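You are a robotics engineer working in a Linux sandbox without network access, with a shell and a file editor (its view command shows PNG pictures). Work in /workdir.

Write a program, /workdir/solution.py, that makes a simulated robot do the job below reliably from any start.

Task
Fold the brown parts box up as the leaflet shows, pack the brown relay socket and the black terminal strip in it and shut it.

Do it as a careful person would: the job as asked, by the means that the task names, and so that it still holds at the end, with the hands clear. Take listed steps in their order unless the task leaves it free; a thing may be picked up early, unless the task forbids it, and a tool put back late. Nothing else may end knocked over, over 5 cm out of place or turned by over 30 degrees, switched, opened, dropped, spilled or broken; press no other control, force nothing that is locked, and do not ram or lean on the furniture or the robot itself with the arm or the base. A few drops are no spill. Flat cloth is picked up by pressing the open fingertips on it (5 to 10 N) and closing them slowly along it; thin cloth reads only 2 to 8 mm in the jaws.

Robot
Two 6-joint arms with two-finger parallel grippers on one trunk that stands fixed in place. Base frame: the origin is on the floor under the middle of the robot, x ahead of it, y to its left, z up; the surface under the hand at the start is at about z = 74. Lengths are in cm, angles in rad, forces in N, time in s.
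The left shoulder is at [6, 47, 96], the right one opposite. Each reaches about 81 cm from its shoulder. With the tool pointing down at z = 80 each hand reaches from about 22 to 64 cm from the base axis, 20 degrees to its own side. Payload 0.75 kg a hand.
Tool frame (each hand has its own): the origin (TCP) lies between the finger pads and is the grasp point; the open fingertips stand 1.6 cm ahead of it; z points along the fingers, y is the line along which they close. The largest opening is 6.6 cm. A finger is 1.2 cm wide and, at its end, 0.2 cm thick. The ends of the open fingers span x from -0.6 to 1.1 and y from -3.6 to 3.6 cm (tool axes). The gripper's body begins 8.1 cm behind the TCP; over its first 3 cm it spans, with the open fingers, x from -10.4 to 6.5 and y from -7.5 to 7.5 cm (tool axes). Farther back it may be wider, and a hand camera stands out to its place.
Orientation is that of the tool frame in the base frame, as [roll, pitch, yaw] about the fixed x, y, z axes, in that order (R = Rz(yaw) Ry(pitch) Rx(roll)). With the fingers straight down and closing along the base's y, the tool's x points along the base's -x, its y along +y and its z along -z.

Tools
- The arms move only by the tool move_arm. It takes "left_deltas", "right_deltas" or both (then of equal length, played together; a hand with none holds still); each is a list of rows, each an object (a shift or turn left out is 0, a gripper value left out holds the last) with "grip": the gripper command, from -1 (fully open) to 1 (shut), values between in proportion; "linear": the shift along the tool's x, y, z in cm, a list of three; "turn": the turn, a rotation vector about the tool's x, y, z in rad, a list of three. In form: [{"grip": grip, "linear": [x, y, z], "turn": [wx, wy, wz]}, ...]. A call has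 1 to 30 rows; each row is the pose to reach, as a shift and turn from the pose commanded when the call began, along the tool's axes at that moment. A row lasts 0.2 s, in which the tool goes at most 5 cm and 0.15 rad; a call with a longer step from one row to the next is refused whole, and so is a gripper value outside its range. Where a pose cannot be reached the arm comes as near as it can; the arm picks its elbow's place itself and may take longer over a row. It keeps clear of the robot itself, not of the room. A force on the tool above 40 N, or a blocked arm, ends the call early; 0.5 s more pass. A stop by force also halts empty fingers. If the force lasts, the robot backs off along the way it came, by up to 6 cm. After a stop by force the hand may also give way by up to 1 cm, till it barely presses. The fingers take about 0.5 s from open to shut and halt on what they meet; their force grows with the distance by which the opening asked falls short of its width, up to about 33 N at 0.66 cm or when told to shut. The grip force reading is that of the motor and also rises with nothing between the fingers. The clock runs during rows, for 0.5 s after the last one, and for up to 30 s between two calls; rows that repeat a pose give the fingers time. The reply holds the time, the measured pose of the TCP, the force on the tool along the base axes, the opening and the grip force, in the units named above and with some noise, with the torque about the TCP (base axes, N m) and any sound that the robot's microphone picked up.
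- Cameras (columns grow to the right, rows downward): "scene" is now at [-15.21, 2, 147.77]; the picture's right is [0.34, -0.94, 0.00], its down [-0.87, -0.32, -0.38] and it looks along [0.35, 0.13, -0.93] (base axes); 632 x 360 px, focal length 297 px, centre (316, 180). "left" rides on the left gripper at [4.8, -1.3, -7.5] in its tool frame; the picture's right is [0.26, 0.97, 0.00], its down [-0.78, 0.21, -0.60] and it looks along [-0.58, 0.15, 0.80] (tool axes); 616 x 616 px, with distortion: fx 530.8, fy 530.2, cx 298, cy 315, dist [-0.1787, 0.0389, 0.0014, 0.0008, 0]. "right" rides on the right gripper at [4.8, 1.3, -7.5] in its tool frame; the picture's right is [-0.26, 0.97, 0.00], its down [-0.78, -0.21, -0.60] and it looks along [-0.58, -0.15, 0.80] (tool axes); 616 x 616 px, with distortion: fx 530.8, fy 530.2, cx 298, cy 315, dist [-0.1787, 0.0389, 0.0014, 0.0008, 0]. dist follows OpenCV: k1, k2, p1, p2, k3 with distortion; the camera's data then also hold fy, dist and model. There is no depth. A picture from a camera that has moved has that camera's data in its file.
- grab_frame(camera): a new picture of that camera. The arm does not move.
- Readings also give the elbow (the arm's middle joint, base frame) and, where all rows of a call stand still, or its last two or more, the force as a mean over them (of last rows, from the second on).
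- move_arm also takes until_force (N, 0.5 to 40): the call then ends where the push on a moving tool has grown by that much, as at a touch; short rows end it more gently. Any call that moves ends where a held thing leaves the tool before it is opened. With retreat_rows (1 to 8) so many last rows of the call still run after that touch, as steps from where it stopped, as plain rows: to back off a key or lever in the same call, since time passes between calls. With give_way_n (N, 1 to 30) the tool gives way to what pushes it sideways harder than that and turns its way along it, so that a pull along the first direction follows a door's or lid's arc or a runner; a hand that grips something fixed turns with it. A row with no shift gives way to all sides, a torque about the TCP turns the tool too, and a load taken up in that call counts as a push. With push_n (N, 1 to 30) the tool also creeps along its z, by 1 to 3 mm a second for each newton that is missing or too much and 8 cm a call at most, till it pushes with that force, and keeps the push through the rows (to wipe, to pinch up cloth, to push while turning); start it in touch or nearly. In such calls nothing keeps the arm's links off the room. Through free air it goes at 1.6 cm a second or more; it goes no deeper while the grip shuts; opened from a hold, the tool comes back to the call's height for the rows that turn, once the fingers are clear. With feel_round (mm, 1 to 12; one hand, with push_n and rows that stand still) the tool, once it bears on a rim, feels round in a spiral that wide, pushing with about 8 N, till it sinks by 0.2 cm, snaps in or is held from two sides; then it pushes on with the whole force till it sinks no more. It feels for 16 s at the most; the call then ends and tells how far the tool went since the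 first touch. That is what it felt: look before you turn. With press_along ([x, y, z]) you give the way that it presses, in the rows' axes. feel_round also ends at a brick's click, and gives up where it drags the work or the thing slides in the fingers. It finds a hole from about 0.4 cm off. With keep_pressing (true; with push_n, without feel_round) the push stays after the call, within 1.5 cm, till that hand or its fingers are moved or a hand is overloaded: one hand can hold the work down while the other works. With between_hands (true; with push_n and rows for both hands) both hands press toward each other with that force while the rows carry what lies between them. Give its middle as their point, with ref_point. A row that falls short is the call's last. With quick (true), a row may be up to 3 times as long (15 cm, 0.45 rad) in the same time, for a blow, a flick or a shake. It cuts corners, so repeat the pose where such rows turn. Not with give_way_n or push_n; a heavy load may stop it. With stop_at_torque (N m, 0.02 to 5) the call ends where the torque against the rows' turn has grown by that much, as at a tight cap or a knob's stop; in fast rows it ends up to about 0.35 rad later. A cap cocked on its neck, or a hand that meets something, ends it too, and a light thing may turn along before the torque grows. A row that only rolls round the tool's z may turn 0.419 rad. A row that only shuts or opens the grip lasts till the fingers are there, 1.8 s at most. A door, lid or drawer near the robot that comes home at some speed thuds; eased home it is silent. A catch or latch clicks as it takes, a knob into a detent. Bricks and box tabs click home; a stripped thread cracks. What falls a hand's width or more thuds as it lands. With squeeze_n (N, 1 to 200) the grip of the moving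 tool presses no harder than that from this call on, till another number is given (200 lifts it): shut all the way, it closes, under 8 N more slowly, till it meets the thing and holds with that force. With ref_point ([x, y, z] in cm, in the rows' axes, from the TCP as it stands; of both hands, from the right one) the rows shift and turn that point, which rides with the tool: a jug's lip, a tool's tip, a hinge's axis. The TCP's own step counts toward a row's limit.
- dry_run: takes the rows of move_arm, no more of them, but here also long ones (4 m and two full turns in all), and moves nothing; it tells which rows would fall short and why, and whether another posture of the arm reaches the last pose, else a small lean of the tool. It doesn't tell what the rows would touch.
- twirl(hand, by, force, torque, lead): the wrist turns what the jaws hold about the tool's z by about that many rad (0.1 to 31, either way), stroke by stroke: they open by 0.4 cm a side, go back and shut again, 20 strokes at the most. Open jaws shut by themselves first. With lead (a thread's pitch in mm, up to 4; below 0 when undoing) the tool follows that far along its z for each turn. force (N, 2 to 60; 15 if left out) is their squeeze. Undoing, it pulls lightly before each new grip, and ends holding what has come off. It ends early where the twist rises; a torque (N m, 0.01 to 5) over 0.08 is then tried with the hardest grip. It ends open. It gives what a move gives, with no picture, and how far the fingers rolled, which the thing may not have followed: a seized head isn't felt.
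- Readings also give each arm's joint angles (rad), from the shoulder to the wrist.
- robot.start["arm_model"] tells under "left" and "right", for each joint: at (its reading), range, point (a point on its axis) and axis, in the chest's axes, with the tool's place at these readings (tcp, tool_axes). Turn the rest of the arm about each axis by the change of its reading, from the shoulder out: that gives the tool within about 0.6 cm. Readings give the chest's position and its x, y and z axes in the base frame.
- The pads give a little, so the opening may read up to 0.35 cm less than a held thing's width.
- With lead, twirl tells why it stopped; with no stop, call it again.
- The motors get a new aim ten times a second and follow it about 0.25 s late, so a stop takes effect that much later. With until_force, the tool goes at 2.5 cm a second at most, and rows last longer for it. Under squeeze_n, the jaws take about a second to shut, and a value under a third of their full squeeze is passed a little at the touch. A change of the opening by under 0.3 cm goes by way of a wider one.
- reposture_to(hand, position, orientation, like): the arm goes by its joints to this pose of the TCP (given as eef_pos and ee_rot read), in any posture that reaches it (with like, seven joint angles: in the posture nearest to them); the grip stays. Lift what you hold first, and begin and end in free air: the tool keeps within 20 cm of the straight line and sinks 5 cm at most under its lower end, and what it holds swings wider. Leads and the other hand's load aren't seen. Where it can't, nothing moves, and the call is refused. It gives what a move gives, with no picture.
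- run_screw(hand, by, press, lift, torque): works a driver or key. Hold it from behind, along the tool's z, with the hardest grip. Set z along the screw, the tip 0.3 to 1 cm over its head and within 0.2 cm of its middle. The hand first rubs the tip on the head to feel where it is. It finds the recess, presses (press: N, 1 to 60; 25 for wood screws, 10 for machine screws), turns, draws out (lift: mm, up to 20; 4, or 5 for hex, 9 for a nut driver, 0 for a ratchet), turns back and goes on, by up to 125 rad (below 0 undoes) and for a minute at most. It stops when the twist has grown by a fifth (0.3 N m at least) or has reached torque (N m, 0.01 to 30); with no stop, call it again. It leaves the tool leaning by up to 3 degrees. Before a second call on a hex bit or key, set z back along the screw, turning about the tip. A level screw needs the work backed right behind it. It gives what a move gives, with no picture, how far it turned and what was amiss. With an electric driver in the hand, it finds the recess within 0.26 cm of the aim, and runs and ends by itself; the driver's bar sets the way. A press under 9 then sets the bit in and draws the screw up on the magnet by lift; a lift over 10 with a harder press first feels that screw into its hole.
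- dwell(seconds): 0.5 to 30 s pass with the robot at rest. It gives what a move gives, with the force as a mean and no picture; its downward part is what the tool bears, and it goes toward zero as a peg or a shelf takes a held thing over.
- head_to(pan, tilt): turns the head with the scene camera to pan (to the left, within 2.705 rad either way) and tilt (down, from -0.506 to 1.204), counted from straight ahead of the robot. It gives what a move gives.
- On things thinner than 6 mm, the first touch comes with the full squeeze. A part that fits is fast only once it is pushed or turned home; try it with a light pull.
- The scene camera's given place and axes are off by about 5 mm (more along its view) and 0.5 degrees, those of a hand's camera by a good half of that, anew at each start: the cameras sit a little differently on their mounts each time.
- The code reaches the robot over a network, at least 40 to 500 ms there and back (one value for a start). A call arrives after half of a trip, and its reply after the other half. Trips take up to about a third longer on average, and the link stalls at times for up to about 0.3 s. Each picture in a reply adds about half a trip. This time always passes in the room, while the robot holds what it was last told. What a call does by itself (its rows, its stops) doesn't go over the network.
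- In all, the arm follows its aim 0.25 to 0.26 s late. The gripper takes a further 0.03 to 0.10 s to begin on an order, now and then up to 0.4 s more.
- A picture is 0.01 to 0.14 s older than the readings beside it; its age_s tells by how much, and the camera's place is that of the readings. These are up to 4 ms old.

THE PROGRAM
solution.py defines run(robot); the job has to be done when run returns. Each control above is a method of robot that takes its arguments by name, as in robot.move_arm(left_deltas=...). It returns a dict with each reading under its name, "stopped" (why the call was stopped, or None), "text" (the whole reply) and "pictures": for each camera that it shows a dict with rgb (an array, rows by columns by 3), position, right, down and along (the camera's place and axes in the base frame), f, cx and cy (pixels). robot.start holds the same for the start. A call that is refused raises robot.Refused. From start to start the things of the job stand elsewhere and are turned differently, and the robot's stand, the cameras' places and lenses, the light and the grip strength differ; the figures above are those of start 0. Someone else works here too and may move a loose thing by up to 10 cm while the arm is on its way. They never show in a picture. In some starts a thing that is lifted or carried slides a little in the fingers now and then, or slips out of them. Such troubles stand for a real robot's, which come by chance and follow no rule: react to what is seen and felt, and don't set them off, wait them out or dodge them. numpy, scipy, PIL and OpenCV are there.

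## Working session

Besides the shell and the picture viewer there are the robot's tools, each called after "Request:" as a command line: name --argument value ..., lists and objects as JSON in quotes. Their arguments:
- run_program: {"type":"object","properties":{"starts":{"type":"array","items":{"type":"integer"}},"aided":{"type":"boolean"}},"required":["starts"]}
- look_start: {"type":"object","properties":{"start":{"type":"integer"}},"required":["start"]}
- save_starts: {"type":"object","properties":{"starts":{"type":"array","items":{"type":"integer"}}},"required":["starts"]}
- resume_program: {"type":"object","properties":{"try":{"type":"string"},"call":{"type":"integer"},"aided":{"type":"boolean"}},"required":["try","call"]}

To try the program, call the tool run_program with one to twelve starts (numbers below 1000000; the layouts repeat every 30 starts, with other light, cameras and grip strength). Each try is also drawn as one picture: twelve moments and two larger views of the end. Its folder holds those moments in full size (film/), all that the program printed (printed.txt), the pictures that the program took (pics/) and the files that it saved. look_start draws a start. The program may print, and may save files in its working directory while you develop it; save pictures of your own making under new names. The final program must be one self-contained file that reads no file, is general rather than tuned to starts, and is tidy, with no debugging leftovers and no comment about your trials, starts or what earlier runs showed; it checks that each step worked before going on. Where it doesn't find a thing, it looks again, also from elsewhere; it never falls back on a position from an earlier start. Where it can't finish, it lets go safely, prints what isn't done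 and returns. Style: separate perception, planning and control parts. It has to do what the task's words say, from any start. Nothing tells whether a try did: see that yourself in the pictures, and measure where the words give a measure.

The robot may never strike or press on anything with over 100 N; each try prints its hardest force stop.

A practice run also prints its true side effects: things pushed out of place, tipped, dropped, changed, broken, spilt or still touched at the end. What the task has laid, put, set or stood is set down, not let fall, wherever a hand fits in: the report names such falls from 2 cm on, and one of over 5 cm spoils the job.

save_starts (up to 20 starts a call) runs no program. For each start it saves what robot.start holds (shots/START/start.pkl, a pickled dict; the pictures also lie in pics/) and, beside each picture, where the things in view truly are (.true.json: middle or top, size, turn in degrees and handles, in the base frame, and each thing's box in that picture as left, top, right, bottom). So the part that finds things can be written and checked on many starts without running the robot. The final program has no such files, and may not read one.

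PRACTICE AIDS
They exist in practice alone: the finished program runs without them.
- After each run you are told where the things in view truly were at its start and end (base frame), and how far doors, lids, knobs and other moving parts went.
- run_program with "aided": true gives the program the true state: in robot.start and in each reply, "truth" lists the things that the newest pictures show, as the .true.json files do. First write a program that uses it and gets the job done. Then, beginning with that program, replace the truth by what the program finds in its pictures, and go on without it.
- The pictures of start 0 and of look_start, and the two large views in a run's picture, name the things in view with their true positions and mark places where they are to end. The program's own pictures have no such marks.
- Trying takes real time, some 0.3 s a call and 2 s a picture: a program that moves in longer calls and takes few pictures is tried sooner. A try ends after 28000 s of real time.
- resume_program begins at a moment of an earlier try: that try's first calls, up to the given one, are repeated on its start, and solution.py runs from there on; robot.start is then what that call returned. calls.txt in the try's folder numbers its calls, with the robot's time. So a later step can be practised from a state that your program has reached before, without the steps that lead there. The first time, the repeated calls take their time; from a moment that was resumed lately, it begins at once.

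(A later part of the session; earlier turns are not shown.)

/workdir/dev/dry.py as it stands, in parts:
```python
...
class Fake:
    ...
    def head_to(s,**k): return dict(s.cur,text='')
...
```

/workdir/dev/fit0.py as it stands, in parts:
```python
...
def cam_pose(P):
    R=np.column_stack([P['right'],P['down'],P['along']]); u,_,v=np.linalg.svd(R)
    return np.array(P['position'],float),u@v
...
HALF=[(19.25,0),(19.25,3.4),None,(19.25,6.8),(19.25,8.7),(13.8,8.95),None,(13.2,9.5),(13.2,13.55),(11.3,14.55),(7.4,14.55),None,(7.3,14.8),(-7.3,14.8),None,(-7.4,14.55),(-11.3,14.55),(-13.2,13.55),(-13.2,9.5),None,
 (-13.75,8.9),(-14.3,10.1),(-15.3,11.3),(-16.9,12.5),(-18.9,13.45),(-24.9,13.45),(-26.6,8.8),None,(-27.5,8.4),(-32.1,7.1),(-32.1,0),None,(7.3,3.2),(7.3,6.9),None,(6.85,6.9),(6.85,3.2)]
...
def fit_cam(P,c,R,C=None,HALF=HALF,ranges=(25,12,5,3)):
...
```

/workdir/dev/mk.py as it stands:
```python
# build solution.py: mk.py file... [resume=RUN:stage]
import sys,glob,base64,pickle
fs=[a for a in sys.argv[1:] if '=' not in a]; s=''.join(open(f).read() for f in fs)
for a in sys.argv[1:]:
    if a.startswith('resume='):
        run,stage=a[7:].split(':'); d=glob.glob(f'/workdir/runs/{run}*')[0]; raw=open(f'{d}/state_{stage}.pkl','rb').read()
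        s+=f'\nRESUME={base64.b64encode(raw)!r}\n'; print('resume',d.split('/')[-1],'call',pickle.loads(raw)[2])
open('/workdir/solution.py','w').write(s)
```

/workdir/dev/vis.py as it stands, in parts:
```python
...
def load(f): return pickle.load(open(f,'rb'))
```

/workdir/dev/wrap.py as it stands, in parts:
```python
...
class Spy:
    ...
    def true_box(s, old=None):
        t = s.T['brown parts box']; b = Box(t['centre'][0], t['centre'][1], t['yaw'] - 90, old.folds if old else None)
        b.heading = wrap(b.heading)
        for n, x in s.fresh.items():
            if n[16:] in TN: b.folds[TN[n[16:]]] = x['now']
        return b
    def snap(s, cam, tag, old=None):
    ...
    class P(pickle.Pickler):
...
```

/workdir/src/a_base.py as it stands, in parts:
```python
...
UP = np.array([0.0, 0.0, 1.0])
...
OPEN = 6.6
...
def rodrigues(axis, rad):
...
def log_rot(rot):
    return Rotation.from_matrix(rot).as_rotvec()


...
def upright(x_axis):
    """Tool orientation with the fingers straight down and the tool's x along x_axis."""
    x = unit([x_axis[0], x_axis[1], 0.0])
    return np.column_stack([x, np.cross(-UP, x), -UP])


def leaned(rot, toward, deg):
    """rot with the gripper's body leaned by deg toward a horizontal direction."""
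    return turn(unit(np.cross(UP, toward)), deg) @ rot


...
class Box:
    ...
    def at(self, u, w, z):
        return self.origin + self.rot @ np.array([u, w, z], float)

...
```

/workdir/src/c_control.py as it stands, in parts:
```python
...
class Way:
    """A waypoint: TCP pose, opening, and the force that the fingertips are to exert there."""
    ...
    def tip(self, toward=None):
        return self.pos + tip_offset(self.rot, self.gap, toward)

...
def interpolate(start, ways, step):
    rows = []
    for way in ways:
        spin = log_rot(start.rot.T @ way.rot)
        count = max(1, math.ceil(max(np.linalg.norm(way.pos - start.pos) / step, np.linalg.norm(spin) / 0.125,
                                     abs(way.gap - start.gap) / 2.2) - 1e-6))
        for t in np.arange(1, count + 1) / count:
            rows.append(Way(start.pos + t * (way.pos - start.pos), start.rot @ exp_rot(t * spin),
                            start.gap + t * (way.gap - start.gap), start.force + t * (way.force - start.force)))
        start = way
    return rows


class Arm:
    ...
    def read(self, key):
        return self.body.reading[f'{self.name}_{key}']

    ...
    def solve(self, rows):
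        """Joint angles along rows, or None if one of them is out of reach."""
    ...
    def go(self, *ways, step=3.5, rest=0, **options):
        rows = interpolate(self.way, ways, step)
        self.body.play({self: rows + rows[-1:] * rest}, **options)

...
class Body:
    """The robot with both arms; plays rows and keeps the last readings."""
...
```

Request:
run_program --starts '[24]' --aided true

```text
start 24: the program crashed; ended at 43 s after 27 calls; force stops 0; side effects: lot box is still touched; picture: runs/013_start24/film.png
truly, at the start (base frame, cm): brown parts box middle [39.2, -4.7, 74.1], turned -178.0 degrees; brown relay socket middle [46.5, 21.1, 75.9], turned 173.0 degrees; brown parts box inside top [39.2, -4.9, 74.3], turned -178.0 degrees; black terminal strip middle [49.0, 31.2, 75.9], turned -112.0 degrees; brown parts box inner wall middle [38.6, 11.8, 74.1], turned to -0.0 degrees (shut 90.0, open 0.0); brown parts box wall top middle [38.7, 8.8, 74.1], turned to -0.0 degrees (shut 90.0, open 0.0); order board middle [47.7, 26.5, 74.5], turned 168.0 degrees; brown parts box front wall middle [38.9, 5.7, 74.1], turned to -0.0 degrees (shut 90.0, open 0.0); brown parts box right side middle [27.3, -5.1, 74.1], turned to -0.0 degrees (shut 90.0, open 0.0); brown parts box back wall middle [39.6, -15.1, 74.1], turned to -0.0 degrees (shut 90.0, open 0.0); brown parts box right front ear middle [27.0, 5.1, 74.1], turned to -0.0 degrees (shut 90.0, open 0.0); brown parts box right back ear middle [27.7, -15.4, 74.1], turned to 0.0 degrees (shut 90.0, open 0.0); brown parts box left front ear middle [50.8, 6.0, 74.1], turned to -0.0 degrees (shut 90.0, open 0.0); brown parts box left side middle [51.2, -4.3, 74.1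], turned to -0.0 degrees (shut 90.0, open 0.0); brown parts box left back ear middle [51.5, -14.5, 74.1], turned to 0.0 degrees (shut 90.0, open 0.0); brown parts box lid middle [40.0, -25.0, 74.1], turned to 0.0 degrees (shut 90.0, open 0.0)
truly, at the end (base frame, cm): brown parts box middle [38.6, -16.1, 74.1], turned 176.0 degrees; brown relay socket middle [46.5, 21.1, 75.9], turned 173.0 degrees; brown parts box inside top [38.6, -16.3, 74.3], turned 176.0 degrees; black terminal strip middle [49.0, 31.2, 75.9], turned -112.0 degrees; brown parts box front wall middle [39.4, -5.7, 74.2], turned to 0.2 degrees (shut 90.0, open 0.0); brown parts box wall top middle [39.6, -2.6, 74.2], turned to 0.0 degrees (shut 90.0, open 0.0); brown parts box inner wall middle [39.8, 0.4, 74.2], turned to -0.0 degrees (shut 90.0, open 0.0); brown parts box right front ear middle [27.5, -5.0, 74.2], turned to 0.2 degrees (shut 90.0, open 0.0); brown parts box left side middle [50.5, -16.9, 74.3], turned to 2.3 degrees (shut 90.0, open 0.0); brown parts box right side middle [26.7, -15.3, 74.2], turned to 0.3 degrees (shut 90.0, open 0.0); brown parts box back wall middle [37.9, -26.5, 74.1], turned to 0.0 degrees (shut 90.0, open 0.0); brown parts box left back ear middle [49.8, -27.2, 74.3], turned to 0.1 degrees (shut 90.0, open 0.0); brown parts box left front ear middle [51.2, -6.7, 74.3], turned to 0.1 degrees (shut 90.0, open 0.0); brown parts box right back ear middle [26.0, -25.5, 74.2], turned to 0.3 degrees (shut 90.0, open 0.0); brown parts box lid middle [37.2, -36.4, 74.2], turned to -0.0 degrees (shut 90.0, open 0.0); brown parts box left lid wing middle [47.9, -37.5, 74.2], turned to 0.0 degrees (shut 90.0, open 0.0)
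truly, parts that move: brown parts box inner wall turns from 90 (shut) to 0 (open) degrees: -0 at the start, -0 to -0 on the way, -0 at the end; brown parts box wall top turns from 90 (shut) to 0 (open) degrees: -0 at the start, -0 to -0 on the way, 0 at the end; brown parts box front wall turns from 90 (shut) to 0 (open) degrees: -0 at the start, -0 to 0.2 on the way, 0.2 at the end; brown parts box right side turns from 90 (shut) to 0 (open) degrees: -0 at the start, -0 to 0.3 on the way, 0.3 at the end; brown parts box back wall turns from 90 (shut) to 0 (open) degrees: -0 at the start, -0 to -0 on the way, 0 at the end; brown parts box right front ear turns from 90 (shut) to 0 (open) degrees: -0 at the start, -0 to 0.2 on the way, 0.2 at the end; brown parts box right back ear turns from 90 (shut) to 0 (open) degrees: 0 at the start, 0 to 0.3 on the way, 0.3 at the end; brown parts box left front ear turns from 90 (shut) to 0 (open) degrees: -0 at the start, -0 to 0.1 on the way, 0.1 at the end
== a_place call 0 t0
  drag r e[-0.23 -0.31  0.04] r[-0.1  0.2  0.2] F[0.9, 1.5, 9.1] g6.6
#1 t16 placed: (34.3,-15.0,92) 
== b_far call 8 t16
  down -0.01 r e[-0.18  0.09 -0.01] r[ 0.5  0.5 -0.1] F[-1.9, -1.1, 12.4] g6.51
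  scoop r e[-1.92  0.58 -1.03] r[-0.8  3.2  1.6] F[5.2, 2.4, -2.8] g6.6
#2 t29 scoop: (33.9,-15.3,89) sF=2
#3 t32 again: (33.9,-15.3,89) sF=2
  flat r e[-0.34 -0.02 -0.36] r[0.1 0.6 0.5] F[-2.0, -1.4, 13.4] g6.52
#4 t38 flat: (33.9,-15.4,89) sF=2
#5 t40 side: (33.9,-15.4,89) sF=2
== c_near call 25 t40
  drag l e[-1.23 -0.65  0.03] r[ 0.9 -0.1 -1.5] F[-6.3, 3.3, 22.1] g4.48
Traceback (most recent call last):
  File "solution.py", line 492, in run
    getattr(JOB, k)()
    ~~~~~~~~~~~~~~~^^
  File "solution.py", line 472, in c_near
    s.drag(L, 40.5, s.y, 90); s.lift(L, 1); s.see('shift'); s.hold(L, 5, -1.2, 35); s.side(NEAR, 10)
                              ~~~~~~^^^^^^
  File "solution.py", line 424, in lift
    arm.go(arm.way.but(0.6 * UP, force=NONE), arm.way.but(by * UP, force=NONE))
    ~~~~~~^^^^^^^^^^^^^^^^^^^^^^^^^^^^^^^^^^^^^^^^^^^^^^^^^^^^^^^^^^^^^^^^^^^^^
  File "solution.py", line 291, in go
    self.body.play({self: rows + rows[-1:] * rest}, **options)
    ~~~~~~~~~~~~~~^^^^^^^^^^^^^^^^^^^^^^^^^^^^^^^^^^^^^^^^^^^^
  File "solution.py", line 329, in play
    self.reading = self.robot.move_arm(**deltas, **options)
                   ~~~~~~~~~~~~~~~~~~~^^^^^^^^^^^^^^^^^^^^^
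  File "solution.py", line 362, in call
    r = f(**kw); s.n += 1; s.t = r.get('t', s.t)
Refused: row 1 steps farther than a row can; nothing moved
```

```bash
cd /workdir; python3 dev/show.py - 2-5
```

```text
(no output)
```

View /workdir/tmp/s.png

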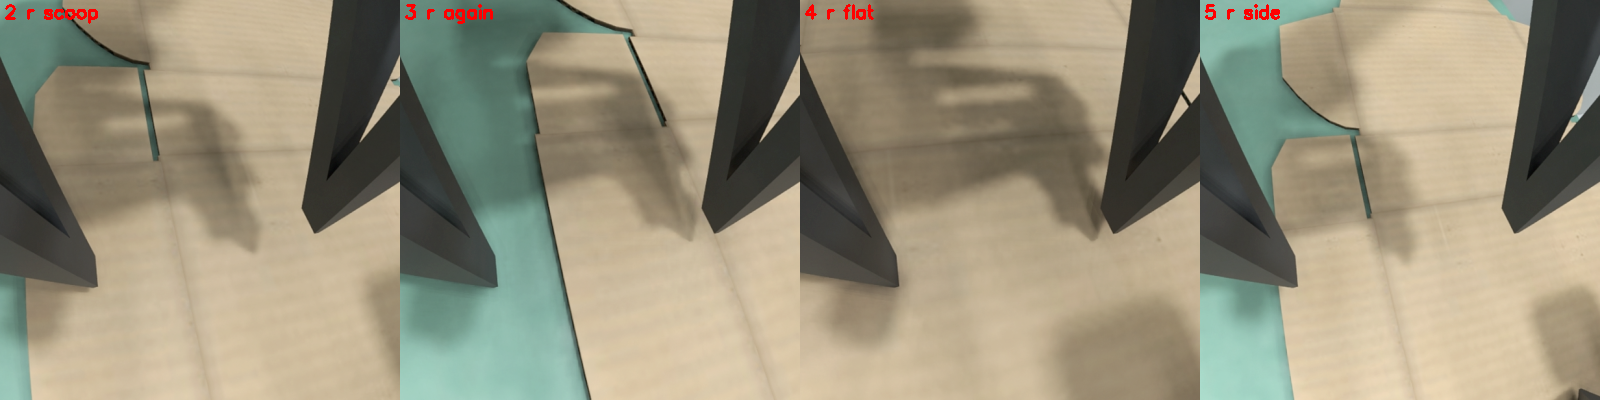

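```bash
cd /workdir; python3 - <<'E'
s=open('src/c_control.py').read()
s=s.replace("""                                     abs(way.gap - start.gap) / 2.2) - 1e-6))""","""                                     abs(way.gap - start.gap) / 2.2,
                                     np.linalg.norm(way.force - start.force) / 5.0) - 1e-6))""")
s=s.replace("""                                     abs(way.gap - start.gap) / 2.2,
                                     np.linalg.norm(way.force - start.force) / 5.0) - 1e-6))""","""                                     abs(way.gap - start.gap) / 2.2) - 1e-6))
        push = np.linalg.norm(way.force - start.force)
        count = max(count, math.ceil((np.linalg.norm(way.pos - start.pos) + 0.35 * push) / 3.6))""")
open('src/c_control.py','w').write(s)
E
cat > dev/x2.py <<'E'


def run(robot):
    spy = Spy(robot); body = Body(spy); L, R = body.left, body.right; b = spy.true_box()
    spy.head_to(pan=0, tilt=0.9)
    L.go(Way([30, 35, 100], upright([0, 1, 0]), OPEN))
    def view(arm, target, dist, rot, tag):
        cam = np.array([4.8, 1.3 if arm is R else -1.3, -7.5]); look = rot @ np.array([-0.58, -0.15 if arm is R else 0.15, 0.8])
        way = Way(target - dist * look - rot @ cam, rot, OPEN)
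        if arm.solve(interpolate(arm.way, [way], 3.5)) is None or way.tip()[2] < 78: print('!! skip', tag); return
        arm.go(way); spy.snap(arm.name, tag, b)
    X = upright(b.U); U, W = b.U, b.W
    for i, (t, d, rot) in enumerate([((-12, 0), 32, X), ((-12, 0), 32, leaned(X, -U, -20)), ((-12, 5), 24, X), ((-12, -6), 22, leaned(X, W, 20)), ((-12, 8), 22, leaned(X, -W, 35)),
                          ((-14, 9), 17, X), ((-14, -9), 17, leaned(X, -U, 8)), ((-22, 0), 30, upright(U + W)), ((-14, 0), 30, upright(W)), ((0, 0), 30, leaned(upright(W), -U, 15)), ((-12, 0), 32, X)]):
        view(R, b.at(*t, 0), d, rot, f'r{i}')
    R.go(Way([32, -35, 98], X, OPEN))
    for i, (t, d, rot) in enumerate([((4, 0), 32, X), ((4, 0), 30, leaned(X, U, 20)), ((0, 0), 34, leaned(X, U, 35)), ((10, 8), 20, X), ((10, -8), 20, leaned(X, U, 10)),
                          ((10, 0), 28, upright(U + W)), ((10, 0), 28, upright(W)), ((10, 3), 19, leaned(upright(W), U, 15)), ((4, 0), 32, X)]):
        view(L, b.at(*t, 0), d, rot, f'l{i}')
    L.go(Way([30, 35, 100], upright([0, 1, 0]), OPEN)); spy.snap('scene', 'scene', b)
E
python3 dev/mk.py src/a_base.py src/c_control.py dev/wrap.py dev/x2.py; for n in 24 27 9; do FOOT=60 python3 dev/dry.py $n; done
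```

```text
!! skip r1
dry ok t 44.1 calls 22
!! skip r1
dry ok t 44.8 calls 22
!! skip r1
dry ok t 44.8 calls 22
```

Request:
run_program --starts '[24,27,9]' --aided true

```text
start 24: the program ran to its end; ended at 48 s after 43 calls; force stops 0; side effects: none; picture: runs/014_start24/film.png
truly, at the start (base frame, cm): brown parts box middle [39.2, -4.7, 74.1], turned -178.0 degrees; brown relay socket middle [46.5, 21.1, 75.9], turned 173.0 degrees; brown parts box inside top [39.2, -4.9, 74.3], turned -178.0 degrees; black terminal strip middle [49.0, 31.2, 75.9], turned -112.0 degrees; brown parts box inner wall middle [38.6, 11.8, 74.1], turned to -0.0 degrees (shut 90.0, open 0.0); brown parts box wall top middle [38.7, 8.8, 74.1], turned to -0.0 degrees (shut 90.0, open 0.0); order board middle [47.7, 26.5, 74.5], turned 168.0 degrees; brown parts box front wall middle [38.9, 5.7, 74.1], turned to -0.0 degrees (shut 90.0, open 0.0); brown parts box right side middle [27.3, -5.1, 74.1], turned to -0.0 degrees (shut 90.0, open 0.0); brown parts box back wall middle [39.6, -15.1, 74.1], turned to -0.0 degrees (shut 90.0, open 0.0); brown parts box right front ear middle [27.0, 5.1, 74.1], turned to -0.0 degrees (shut 90.0, open 0.0); brown parts box right back ear middle [27.7, -15.4, 74.1], turned to 0.0 degrees (shut 90.0, open 0.0); brown parts box left front ear middle [50.8, 6.0, 74.1], turned to -0.0 degrees (shut 90.0, open 0.0); brown parts box left side middle [51.2, -4.3, 74.1], turned to -0.0 degrees (shut 90.0, open 0.0); brown parts box left back ear middle [51.5, -14.5, 74.1], turned to 0.0 degrees (shut 90.0, open 0.0); brown parts box lid middle [40.0, -25.0, 74.1], turned to 0.0 degrees (shut 90.0, open 0.0)
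truly, at the end (base frame, cm): brown parts box middle [39.2, -4.7, 74.1], turned -178.0 degrees; brown relay socket middle [46.5, 21.1, 75.9], turned 173.0 degrees; brown parts box inside top [39.2, -4.9, 74.3], turned -178.0 degrees; black terminal strip middle [49.0, 31.2, 75.9], turned -112.0 degrees; brown parts box lid flap middle [40.3, -34.5, 74.1], turned to 0.0 degrees (shut 90.0, open 0.0); brown parts box right lid wing middle [29.2, -25.8, 74.1], turned to 0.0 degrees (shut 90.0, open 0.0); brown parts box lid middle [40.0, -25.0, 74.1], turned to 0.0 degrees (shut 90.0, open 0.0); brown parts box right back ear middle [27.7, -15.4, 74.1], turned to 0.0 degrees (shut 90.0, open 0.0); order board middle [47.7, 26.5, 74.5], turned 168.0 degrees; brown parts box back wall middle [39.6, -15.1, 74.1], turned to -0.0 degrees (shut 90.0, open 0.0); brown parts box left lid wing middle [50.8, -25.0, 74.1], turned to 0.0 degrees (shut 90.0, open 0.0); brown parts box inner wall middle [38.6, 11.8, 74.1], turned to -0.0 degrees (shut 90.0, open 0.0); brown parts box left back ear middle [51.5, -14.5, 74.1], turned to 0.0 degrees (shut 90.0, open 0.0); brown parts box wall top middle [38.7, 8.8, 74.1], turned to -0.0 degrees (shut 90.0, open 0.0); brown parts box right side middle [27.3, -5.1, 74.1], turned to -0.0 degrees (shut 90.0, open 0.0); brown parts box right front ear middle [27.0, 5.1, 74.1], turned to -0.0 degrees (shut 90.0, open 0.0)
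truly, parts that move: brown parts box inner wall turns from 90 (shut) to 0 (open) degrees: -0 at the start, -0 to -0 on the way, -0 at the end; brown parts box wall top turns from 90 (shut) to 0 (open) degrees: -0 at the start, -0 to -0 on the way, -0 at the end; brown parts box front wall turns from 90 (shut) to 0 (open) degrees: -0 at the start, -0 to -0 on the way, -0 at the end; brown parts box right side turns from 90 (shut) to 0 (open) degrees: -0 at the start, -0 to -0 on the way, -0 at the end; brown parts box back wall turns from 90 (shut) to 0 (open) degrees: -0 at the start, -0 to -0 on the way, -0 at the end; brown parts box right front ear turns from 90 (shut) to 0 (open) degrees: -0 at the start, -0 to -0 on the way, -0 at the end; brown parts box right back ear turns from 90 (shut) to 0 (open) degrees: 0 at the start, 0 to 0 on the way, 0 at the end; brown parts box left front ear turns from 90 (shut) to 0 (open) degrees: -0 at the start, -0 to -0 on the way, -0 at the end
#1 t8 r0: (39.2,-4.7,92) 
!! skip r1
#2 t9 r2: (39.2,-4.7,92) 
#3 t11 r3: (39.2,-4.7,92) 
#4 t13 r4: (39.2,-4.7,92) 
#5 t15 r5: (39.2,-4.7,92) 
#6 t17 r6: (39.2,-4.7,92) 
#7 t19 r7: (39.2,-4.7,92) 
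#8 t21 r8: (39.2,-4.7,92) 
#9 t22 r9: (39.2,-4.7,92) 
#10 t26 r10: (39.2,-4.7,92) 
#11 t31 l0: (39.2,-4.7,92) 
#12 t32 l1: (39.2,-4.7,92) 
#13 t33 l2: (39.2,-4.7,92) 
#14 t35 l3: (39.2,-4.7,92) 
#15 t37 l4: (39.2,-4.7,92) 
#16 t39 l5: (39.2,-4.7,92) 
#17 t41 l6: (39.2,-4.7,92) 
#18 t43 l7: (39.2,-4.7,92) 
#19 t46 l8: (39.2,-4.7,92) 
#20 t48 scene: (39.2,-4.7,92)

start 27: the program ran to its end; ended at 50 s after 43 calls; force stops 0; side effects: none; picture: runs/014_start27/film.png
truly, at the start (base frame, cm): brown parts box middle [38.6, -10.6, 74.1], turned -180.0 degrees; brown relay socket middle [45.4, 19.1, 75.9], turned 100.0 degrees; brown parts box inside top [38.6, -10.8, 74.3], turned -180.0 degrees; black terminal strip middle [55.9, 19.8, 75.9], turned 175.0 degrees; brown parts box right side middle [26.6, -10.7, 74.1], turned to -0.0 degrees (shut 90.0, open 0.0); brown parts box front wall middle [38.5, -0.2, 74.1], turned to -0.0 degrees (shut 90.0, open 0.0); brown parts box back wall middle [38.6, -21.0, 74.1], turned to -0.0 degrees (shut 90.0, open 0.0); brown parts box right front ear middle [26.6, -0.5, 74.1], turned to -0.0 degrees (shut 90.0, open 0.0); brown parts box right back ear middle [26.7, -21.0, 74.1], turned to 0.0 degrees (shut 90.0, open 0.0); brown parts box wall top middle [38.5, 2.9, 74.1], turned to -0.0 degrees (shut 90.0, open 0.0); brown parts box left side middle [50.5, -10.5, 74.1], turned to -0.0 degrees (shut 90.0, open 0.0); brown parts box inner wall middle [38.4, 5.9, 74.1], turned to -0.0 degrees (shut 90.0, open 0.0); brown parts box left front ear middle [50.4, -0.3, 74.1], turned to -0.0 degrees (shut 90.0, open 0.0); brown parts box left back ear middle [50.5, -20.8, 74.1], turned to 0.0 degrees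 (shut 90.0, open 0.0); brown parts box lid middle [38.7, -30.9, 74.1], turned to 0.0 degrees (shut 90.0, open 0.0); brown parts box right lid wing middle [27.9, -31.4, 74.1], turned to 0.0 degrees (shut 90.0, open 0.0)
truly, at the end (base frame, cm): brown parts box middle [38.6, -10.6, 74.1], turned -180.0 degrees; brown relay socket middle [45.4, 19.1, 75.9], turned 100.0 degrees; brown parts box inside top [38.6, -10.8, 74.3], turned -180.0 degrees; black terminal strip middle [55.9, 19.8, 75.9], turned 175.0 degrees; brown parts box right lid wing middle [27.9, -31.4, 74.1], turned to 0.0 degrees (shut 90.0, open 0.0); brown parts box lid middle [38.7, -30.9, 74.1], turned to 0.0 degrees (shut 90.0, open 0.0); brown parts box lid flap middle [38.8, -40.4, 74.1], turned to 0.0 degrees (shut 90.0, open 0.0); brown parts box right back ear middle [26.7, -21.0, 74.1], turned to 0.0 degrees (shut 90.0, open 0.0); brown parts box back wall middle [38.6, -21.0, 74.1], turned to -0.0 degrees (shut 90.0, open 0.0); brown parts box left lid wing middle [49.5, -31.2, 74.1], turned to 0.0 degrees (shut 90.0, open 0.0); brown parts box left back ear middle [50.5, -20.8, 74.1], turned to 0.0 degrees (shut 90.0, open 0.0); brown parts box right side middle [26.6, -10.7, 74.1], turned to -0.0 degrees (shut 90.0, open 0.0); order board middle [50.9, 19.6, 74.5], turned 95.0 degrees; brown parts box left side middle [50.5, -10.5, 74.1], turned to -0.0 degrees (shut 90.0, open 0.0); brown parts box inner wall middle [38.4, 5.9, 74.1], turned to -0.0 degrees (shut 90.0, open 0.0); brown parts box wall top middle [38.5, 2.9, 74.1], turned to -0.0 degrees (shut 90.0, open 0.0)
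truly, parts that move: brown parts box right side turns from 90 (shut) to 0 (open) degrees: -0 at the start, -0 to -0 on the way, -0 at the end; brown parts box front wall turns from 90 (shut) to 0 (open) degrees: -0 at the start, -0 to -0 on the way, -0 at the end; brown parts box back wall turns from 90 (shut) to 0 (open) degrees: -0 at the start, -0 to -0 on the way, -0 at the end; brown parts box right front ear turns from 90 (shut) to 0 (open) degrees: -0 at the start, -0 to -0 on the way, -0 at the end; brown parts box right back ear turns from 90 (shut) to 0 (open) degrees: 0 at the start, 0 to 0 on the way, 0 at the end; brown parts box wall top turns from 90 (shut) to 0 (open) degrees: -0 at the start, -0 to -0 on the way, -0 at the end; brown parts box left side turns from 90 (shut) to 0 (open) degrees: -0 at the start, -0 to -0 on the way, -0 at the end; brown parts box inner wall turns from 90 (shut) to 0 (open) degrees: -0 at the start, -0 to -0 on the way, -0 at the end
#1 t8 r0: (38.6,-10.6,90) 
!! skip r1
#2 t9 r2: (38.6,-10.6,90) 
#3 t11 r3: (38.6,-10.6,90) 
#4 t13 r4: (38.6,-10.6,90) 
#5 t15 r5: (38.6,-10.6,90) 
#6 t17 r6: (38.6,-10.6,90) 
#7 t19 r7: (38.6,-10.6,90) 
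#8 t21 r8: (38.6,-10.6,90) 
#9 t23 r9: (38.6,-10.6,90) 
#10 t26 r10: (38.6,-10.6,90) 
#11 t31 l0: (38.6,-10.6,90) 
#12 t33 l1: (38.6,-10.6,90) 
#13 t34 l2: (38.6,-10.6,90) 
#14 t36 l3: (38.6,-10.6,90) 
#15 t38 l4: (38.6,-10.6,90) 
#16 t40 l5: (38.6,-10.6,90) 
#17 t42 l6: (38.6,-10.6,90) 
#18 t44 l7: (38.6,-10.6,90) 
#19 t47 l8: (38.6,-10.6,90) 
#20 t50 scene: (38.6,-10.6,90)

start 9: the program ran to its end; ended at 58 s after 43 calls; force stops 0; side effects: none; picture: runs/014_start9/film.png
truly, at the start (base frame, cm): brown parts box middle [39.1, -10.1, 74.1], turned -178.0 degrees; brown relay socket middle [35.8, 28.0, 75.9], turned 42.0 degrees; brown parts box inside top [39.2, -10.2, 74.3], turned -178.0 degrees; black terminal strip middle [41.9, 19.5, 75.9], turned 117.0 degrees; brown parts box right side middle [27.2, -10.5, 74.1], turned to -0.0 degrees (shut 90.0, open 0.0); order board middle [39.2, 23.6, 74.5], turned 37.0 degrees; brown parts box inner wall middle [38.5, 6.5, 74.1], turned to -0.0 degrees (shut 90.0, open 0.0); brown parts box right front ear middle [26.9, -0.3, 74.1], turned to -0.0 degrees (shut 90.0, open 0.0); brown parts box wall top middle [38.6, 3.4, 74.1], turned to -0.0 degrees (shut 90.0, open 0.0); brown parts box right back ear middle [27.6, -20.8, 74.1], turned to 0.0 degrees (shut 90.0, open 0.0); brown parts box front wall middle [38.7, 0.4, 74.1], turned to -0.0 degrees (shut 90.0, open 0.0); brown parts box back wall middle [39.5, -20.5, 74.1], turned to -0.0 degrees (shut 90.0, open 0.0); brown parts box left front ear middle [50.6, 0.6, 74.1], turned to -0.0 degrees (shut 90.0, open 0.0); brown parts box left side middle [51.1, -9.6, 74.1], turned to -0.0 degrees (shut 90.0, open 0.0); brown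 parts box right lid wing middle [29.1, -31.1, 74.1], turned to 0.0 degrees (shut 90.0, open 0.0); brown parts box lid middle [39.9, -30.4, 74.1], turned to 0.0 degrees (shut 90.0, open 0.0)
truly, at the end (base frame, cm): brown parts box middle [39.1, -10.1, 74.1], turned -178.0 degrees; brown relay socket middle [35.8, 28.0, 75.9], turned 42.0 degrees; brown parts box inside top [39.2, -10.2, 74.3], turned -178.0 degrees; black terminal strip middle [41.9, 19.5, 75.9], turned 117.0 degrees; brown parts box right lid wing middle [29.1, -31.1, 74.1], turned to 0.0 degrees (shut 90.0, open 0.0); brown parts box lid middle [39.9, -30.4, 74.1], turned to 0.0 degrees (shut 90.0, open 0.0); brown parts box lid flap middle [40.3, -39.8, 74.1], turned to 0.0 degrees (shut 90.0, open 0.0); brown parts box right back ear middle [27.6, -20.8, 74.1], turned to 0.0 degrees (shut 90.0, open 0.0); brown parts box back wall middle [39.5, -20.5, 74.1], turned to -0.0 degrees (shut 90.0, open 0.0); order board middle [39.2, 23.6, 74.5], turned 37.0 degrees; brown parts box left lid wing middle [50.7, -30.3, 74.1], turned to 0.0 degrees (shut 90.0, open 0.0); brown parts box right side middle [27.2, -10.5, 74.1], turned to -0.0 degrees (shut 90.0, open 0.0); brown parts box left back ear middle [51.4, -19.9, 74.1], turned to 0.0 degrees (shut 90.0, open 0.0); brown parts box inner wall middle [38.5, 6.5, 74.1], turned to -0.0 degrees (shut 90.0, open 0.0); brown parts box left side middle [51.1, -9.6, 74.1], turned to -0.0 degrees (shut 90.0, open 0.0); brown parts box wall top middle [38.6, 3.4, 74.1], turned to -0.0 degrees (shut 90.0, open 0.0)
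truly, parts that move: brown parts box right side turns from 90 (shut) to 0 (open) degrees: -0 at the start, -0 to -0 on the way, -0 at the end; brown parts box inner wall turns from 90 (shut) to 0 (open) degrees: -0 at the start, -0 to -0 on the way, -0 at the end; brown parts box right front ear turns from 90 (shut) to 0 (open) degrees: -0 at the start, -0 to -0 on the way, -0 at the end; brown parts box wall top turns from 90 (shut) to 0 (open) degrees: -0 at the start, -0 to -0 on the way, -0 at the end; brown parts box right back ear turns from 90 (shut) to 0 (open) degrees: 0 at the start, 0 to 0 on the way, 0 at the end; brown parts box front wall turns from 90 (shut) to 0 (open) degrees: -0 at the start, -0 to -0 on the way, -0 at the end; brown parts box back wall turns from 90 (shut) to 0 (open) degrees: -0 at the start, -0 to -0 on the way, -0 at the end; brown parts box left front ear turns from 90 (shut) to 0 (open) degrees: -0 at the start, -0 to -0 on the way, -0 at the end
#1 t8 r0: (39.1,-10.1,92) 
!! skip r1
#2 t10 r2: (39.1,-10.1,92) 
#3 t12 r3: (39.1,-10.1,92) 
#4 t14 r4: (39.1,-10.1,92) 
#5 t17 r5: (39.1,-10.1,92) 
#6 t19 r6: (39.1,-10.1,92) 
#7 t22 r7: (39.1,-10.1,92) 
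#8 t24 r8: (39.1,-10.1,92) 
#9 t26 r9: (39.1,-10.1,92) 
#10 t30 r10: (39.1,-10.1,92) 
#11 t36 l0: (39.1,-10.1,92) 
#12 t37 l1: (39.1,-10.1,92) 
#13 t39 l2: (39.1,-10.1,92) 
#14 t41 l3: (39.1,-10.1,92) 
#15 t44 l4: (39.1,-10.1,92) 
#16 t46 l5: (39.1,-10.1,92) 
#17 t49 l6: (39.1,-10.1,92) 
#18 t50 l7: (39.1,-10.1,92) 
#19 t54 l8: (39.1,-10.1,92) 
#20 t57 scene: (39.1,-10.1,92)
```

```bash
cd /workdir; ls runs; python3 dev/show.py 015 1-20
```

```text
003_start27
004_start24
005_start24
006_start24
007_start26
008_start24
009_start24
010_start24
011_start24
012_start24
013_start24
014_start24
014_start27
014_start9Traceback (most recent call last):
  File "/workdir/dev/show.py", line 2, in <module>
    d=sorted(glob.glob('/workdir/runs/*'))[-1] if sys.argv[1]=='-' else glob.glob(f'/workdir/runs/{sys.argv[1]}*')[0]
                                                                        ~~~~~~~~~~~~~~~~~~~~~~~~~~~~~~~~~~~~~~~~~~^^^
IndexError: list index out of range
```

```bash
cd /workdir; cat > dev/cal1.py <<'E'
import sys,glob,pickle
exec(open('/workdir/src/a_base.py').read()); exec(open('/workdir/src/c_control.py').read())
np.set_printoptions(precision=2,suppress=True,linewidth=200)
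rotv=exp_rot; Rz=lambda a:rodrigues(UP,a)
exec(open('/workdir/dev/fit0.py').read())
H=[(19.25,0),(19.25,3.2),None,(19.25,7.0),(19.25,8.7),(13.8,8.95),None,(13.35,9.5),(13.35,13.55),(11.3,14.55),(7.4,14.55),None,(7.3,14.8),(-7.3,14.8),None,(-7.4,14.55),(-11.3,14.55),(-13.3,13.55),(-13.3,9.5),None,
 (-13.72,8.95),(-14.25,10.14),(-15.25,11.35),(-16.86,12.55),(-18.9,13.45),(-24.9,13.45),(-26.6,8.8),None,(-27.5,8.33),(-32.1,7.03),(-32.1,0),None,(7.3,3.2),(7.3,6.9),None,(6.85,6.9),(6.85,3.2)]
out={}
for d in sorted(glob.glob('/workdir/runs/014_*')):
    print(d); ims=[]
    for f in sorted(glob.glob(d+'/p0*.pkl')):
        D=pickle.load(open(f,'rb')); T=D['all']; P=D['pic']; h=D['cam']
        a=np.array(T['brown parts box inner wall']['centre'][:2])-T['brown parts box lid']['centre'][:2]; hd=np.arctan2(a[1],a[0])
        c=T['brown parts box']['centre']; R=Rz(hd)
        C,r,S,dd,tg=fit_cam(P,c,R,HALF=H,ranges=(45,25,12,5,3))
        C0=cam_pose(P); dR=C[1]@C0[1].T
        if h=='scene': print('scene',C[0]-C0[0],np.degrees(log_rot(dR))); continue
        p=np.array(D['read'][h+'_eef_pos']); dp=C[0]+dR@(p-C0[0])-p
        print(D['tag'],len(r),f'{np.median(np.abs(r)):.2f}','p',p.round(0),'dp',dp,'dr',np.degrees(log_rot(dR)).round(1))
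        out.setdefault(d,[]).append((h,D['read'],P,C,C0,len(r)))
        im=P['rgb'].copy()
        for u in tg: cv2.circle(im,(int(u[0]),int(u[1])),2,(255,0,0),-1)
        ims.append(cv2.resize(np.rot90(im,2).copy(),(300,300),interpolation=cv2.INTER_AREA))
    while len(ims)%5: ims.append(ims[0]*0)
    cv2.imwrite('/workdir/tmp/s.png',np.vstack([np.hstack(ims[i:i+5]) for i in range(0,len(ims),5)])[...,::-1])
pickle.dump(out,open('/workdir/tmp/cal.pkl','wb'))
E
python3 dev/cal1.py
```

```text
/workdir/runs/014_start24
r0 284 0.45 p [43. -3. 92.] dp [-0.21  0.71  0.15] dr [ 2.9 -0.1 -1. ]
r2 169 0.38 p [37. -8. 86.] dp [-0.57  0.8   0.08] dr [ 2.6 -0.7 -1.6]
r3 132 0.38 p [44. -9. 84.] dp [ 0.07  0.57 -0.19] dr [ 2.5  0.6 -1.9]
r4 147 0.10 p [39. -9. 81.] dp [-0.48  0.72 -0.09] dr [ 2.1 -1.1 -2.1]
r5 133 0.40 p [ 32. -14.  80.] dp [-0.69  0.6  -0.29] dr [ 1.8 -1.1 -1.7]
r6 101 0.44 p [ 50. -14.  81.] dp [ 0.16  0.49 -0.25] dr [ 1.6 -1.  -2.6]
r7 181 0.36 p [ 33. -16.  91.] dp [-0.64  0.86  0.08] dr [ 2.8 -0.6 -1.6]
r8 226 0.42 p [ 27. -16.  91.] dp [-1.02  0.54 -0.32] dr [ 3.  -0.9 -1.7]
r9 290 0.42 p [27. -7. 91.] dp [-0.77  0.56  0.1 ] dr [ 2.5 -0.4 -2.3]
r10 290 0.43 p [43. -3. 92.] dp [-0.12  0.84  0.43] dr [ 3.3 -0.4 -1. ]
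l0 444 0.42 p [35. 13. 92.] dp [-0.17 -0.48  0.1 ] dr [-0.7 -2.1  0.6]
l1 369 0.05 p [35. 17. 85.] dp [-0.11 -0.19  0.1 ] dr [ 0.  -1.8  0.6]
l2 326 0.10 p [35. 19. 82.] dp [-0.33  0.31 -0.25] dr [ 1.3 -1.1  0.7]
l3 224 0.47 p [29. 12. 83.] dp [-0.33 -0.64  0.03] dr [-1.  -1.8  0.3]
l4 269 0.42 p [45. 14. 81.] dp [-0.02 -0.26  0.07] dr [-0.1 -1.7  0.7]
l5 310 0.40 p [28. 11. 89.] dp [-0.49 -0.66 -0.1 ] dr [-1.2 -2.3  0.7]
l6 212 0.39 p [28.  2. 89.] dp [-0.67 -0.59 -0.18] dr [-1.7 -2.4  0.5]
l7 183 0.48 p [30.  5. 82.] dp [-0.56 -0.62 -0.16] dr [-1.2 -2.3  0.5]
l8 447 0.41 p [35. 13. 92.] dp [-0.17 -0.48  0.12] dr [-0.7 -2.1  0.7]
scene [-0.6  -0.79 -1.27] [ 0.39 -0.81 -0.16]
/workdir/runs/014_start27
r0 276 0.45 p [42. -9. 92.] dp [0.11 0.21 0.07] dr [-0.  -0.7  0.3]
r2 164 0.39 p [ 36. -13.  86.] dp [-0.28  0.29 -0.03] dr [-0.2 -1.3  0.8]
r3 141 0.39 p [ 43. -15.  84.] dp [ 0.37  0.3  -0.24] dr [-0.5 -0.2  0.1]
r4 125 0.35 p [ 38. -14.  81.] dp [-0.27  0.21 -0.14] dr [-0.1 -1.4  0.4]
r5 133 0.23 p [ 31. -19.  80.] dp [-0.37  0.18 -0.32] dr [-0.5 -1.2  1.3]
r6 97 0.47 p [ 49. -20.  81.] dp [ 0.15  0.11 -0.51] dr [-1.2 -0.5  0.1]
r7 175 0.39 p [ 32. -21.  91.] dp [-0.25  0.35 -0.09] dr [-0.2 -1.3  1. ]
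r8 228 0.40 p [ 26. -21.  91.] dp [-0.36  0.21 -0.33] dr [ 0.2 -1.8  0.8]
r9 277 0.43 p [ 26. -12.  91.] dp [-0.41  0.33 -0.13] dr [-0.1 -1.5  0.5]
r10 274 0.47 p [42. -9. 92.] dp [0.09 0.23 0.07] dr [-0.  -0.8  0.3]
l0 439 0.38 p [35.  7. 92.] dp [-0.03  0.23  0.36] dr [-0.7  1.6  5.4]
l1 357 0.08 p [35. 11. 85.] dp [0.28 0.48 0.5 ] dr [-0.8  2.7  5.9]
l2 288 0.35 p [35. 13. 82.] dp [0.55 0.81 0.49] dr [-0.6  3.2  5.4]
l3 199 0.46 p [29.  6. 82.] dp [-0.02  0.35  0.27] dr [-0.5  1.4  6. ]
l4 254 0.46 p [45.  8. 81.] dp [0.32 0.34 0.35] dr [-1.1  2.3  5.7]
l5 294 0.38 p [28.  5. 89.] dp [-0.09  0.25  0.14] dr [-0.5  1.3  5.8]
l6 210 0.39 p [28. -3. 89.] dp [-0.01  0.37  0.04] dr [-0.7  1.4  5.1]
l7 180 0.48 p [29.  0. 82.] dp [0.22 0.44 0.08] dr [-0.5  2.1  5.9]
l8 441 0.38 p [35.  7. 92.] dp [0.01 0.2  0.37] dr [-0.7  1.6  5.4]
scene [-1.29 -0.69 -0.61] [ 0.16 -1.05  0.33]
/workdir/runs/014_start9
r0 278 0.43 p [43. -8. 92.] dp [ 0.43 -0.35  0.19] dr [1.5 2.2 0.9]
r2 170 0.36 p [ 37. -13.  86.] dp [ 0.04 -0.27  0.06] dr [1.2 1.4 0.4]
r3 137 0.36 p [ 43. -14.  84.] dp [ 0.92 -0.66 -0.45] dr [-0.2  2.1 -0.9]
r4 149 0.09 p [ 39. -14.  81.] dp [ 0.04 -0.16  0.23] dr [2.7 1.2 0.3]
r5 139 0.40 p [ 32. -19.  80.] dp [-0.09 -0.41 -0.34] dr [0.3 1.  0.4]
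r6 91 0.43 p [ 49. -19.  81.] dp [ 0.58 -0.34 -0.44] dr [ 0.8  1.4 -0.2]
r7 186 0.35 p [ 33. -21.  91.] dp [0.   0.04 0.04] dr [1.2 1.6 0.5]
r8 242 0.46 p [ 27. -21.  91.] dp [-0.3   0.03 -0.22] dr [1.1 1.2 0.4]
r9 301 0.48 p [ 26. -12.  91.] dp [-0.11  0.19  0.02] dr [0.7 1.  0.2]
r10 274 0.42 p [43. -8. 92.] dp [ 0.43 -0.32  0.2 ] dr [1.5 2.2 0.9]
l0 443 0.37 p [35.  8. 92.] dp [-0.07  0.01  0.47] dr [-0.6  1.7 -1.6]
l1 368 0.07 p [35. 11. 85.] dp [0.14 0.2  0.59] dr [-0.9  0.7 -1. ]
l2 316 0.06 p [34. 13. 82.] dp [0.37 0.28 0.66] dr [-1.2 -0.3 -0.5]
l3 179 0.42 p [29.  6. 82.] dp [0.02 0.09 0.34] dr [-0.3  2.  -1.2]
l4 277 0.39 p [45.  9. 81.] dp [0.19 0.14 0.51] dr [-1.   1.3 -1.4]
l5 296 0.39 p [28.  6. 89.] dp [-0.08  0.11  0.18] dr [-0.3  1.1 -1.3]
l6 212 0.35 p [28. -3. 89.] dp [-0.    0.45  0.1 ] dr [-0.2  1.  -1.8]
l7 183 0.44 p [30.  0. 82.] dp [0.2  0.4  0.12] dr [-0.1  0.3 -1. ]
l8 441 0.39 p [35.  7. 92.] dp [-0.07  0.    0.48] dr [-0.6  1.7 -1.6]
scene [-1.41 -0.79 -0.97] [ 0.93 -0.34  0.12]
```

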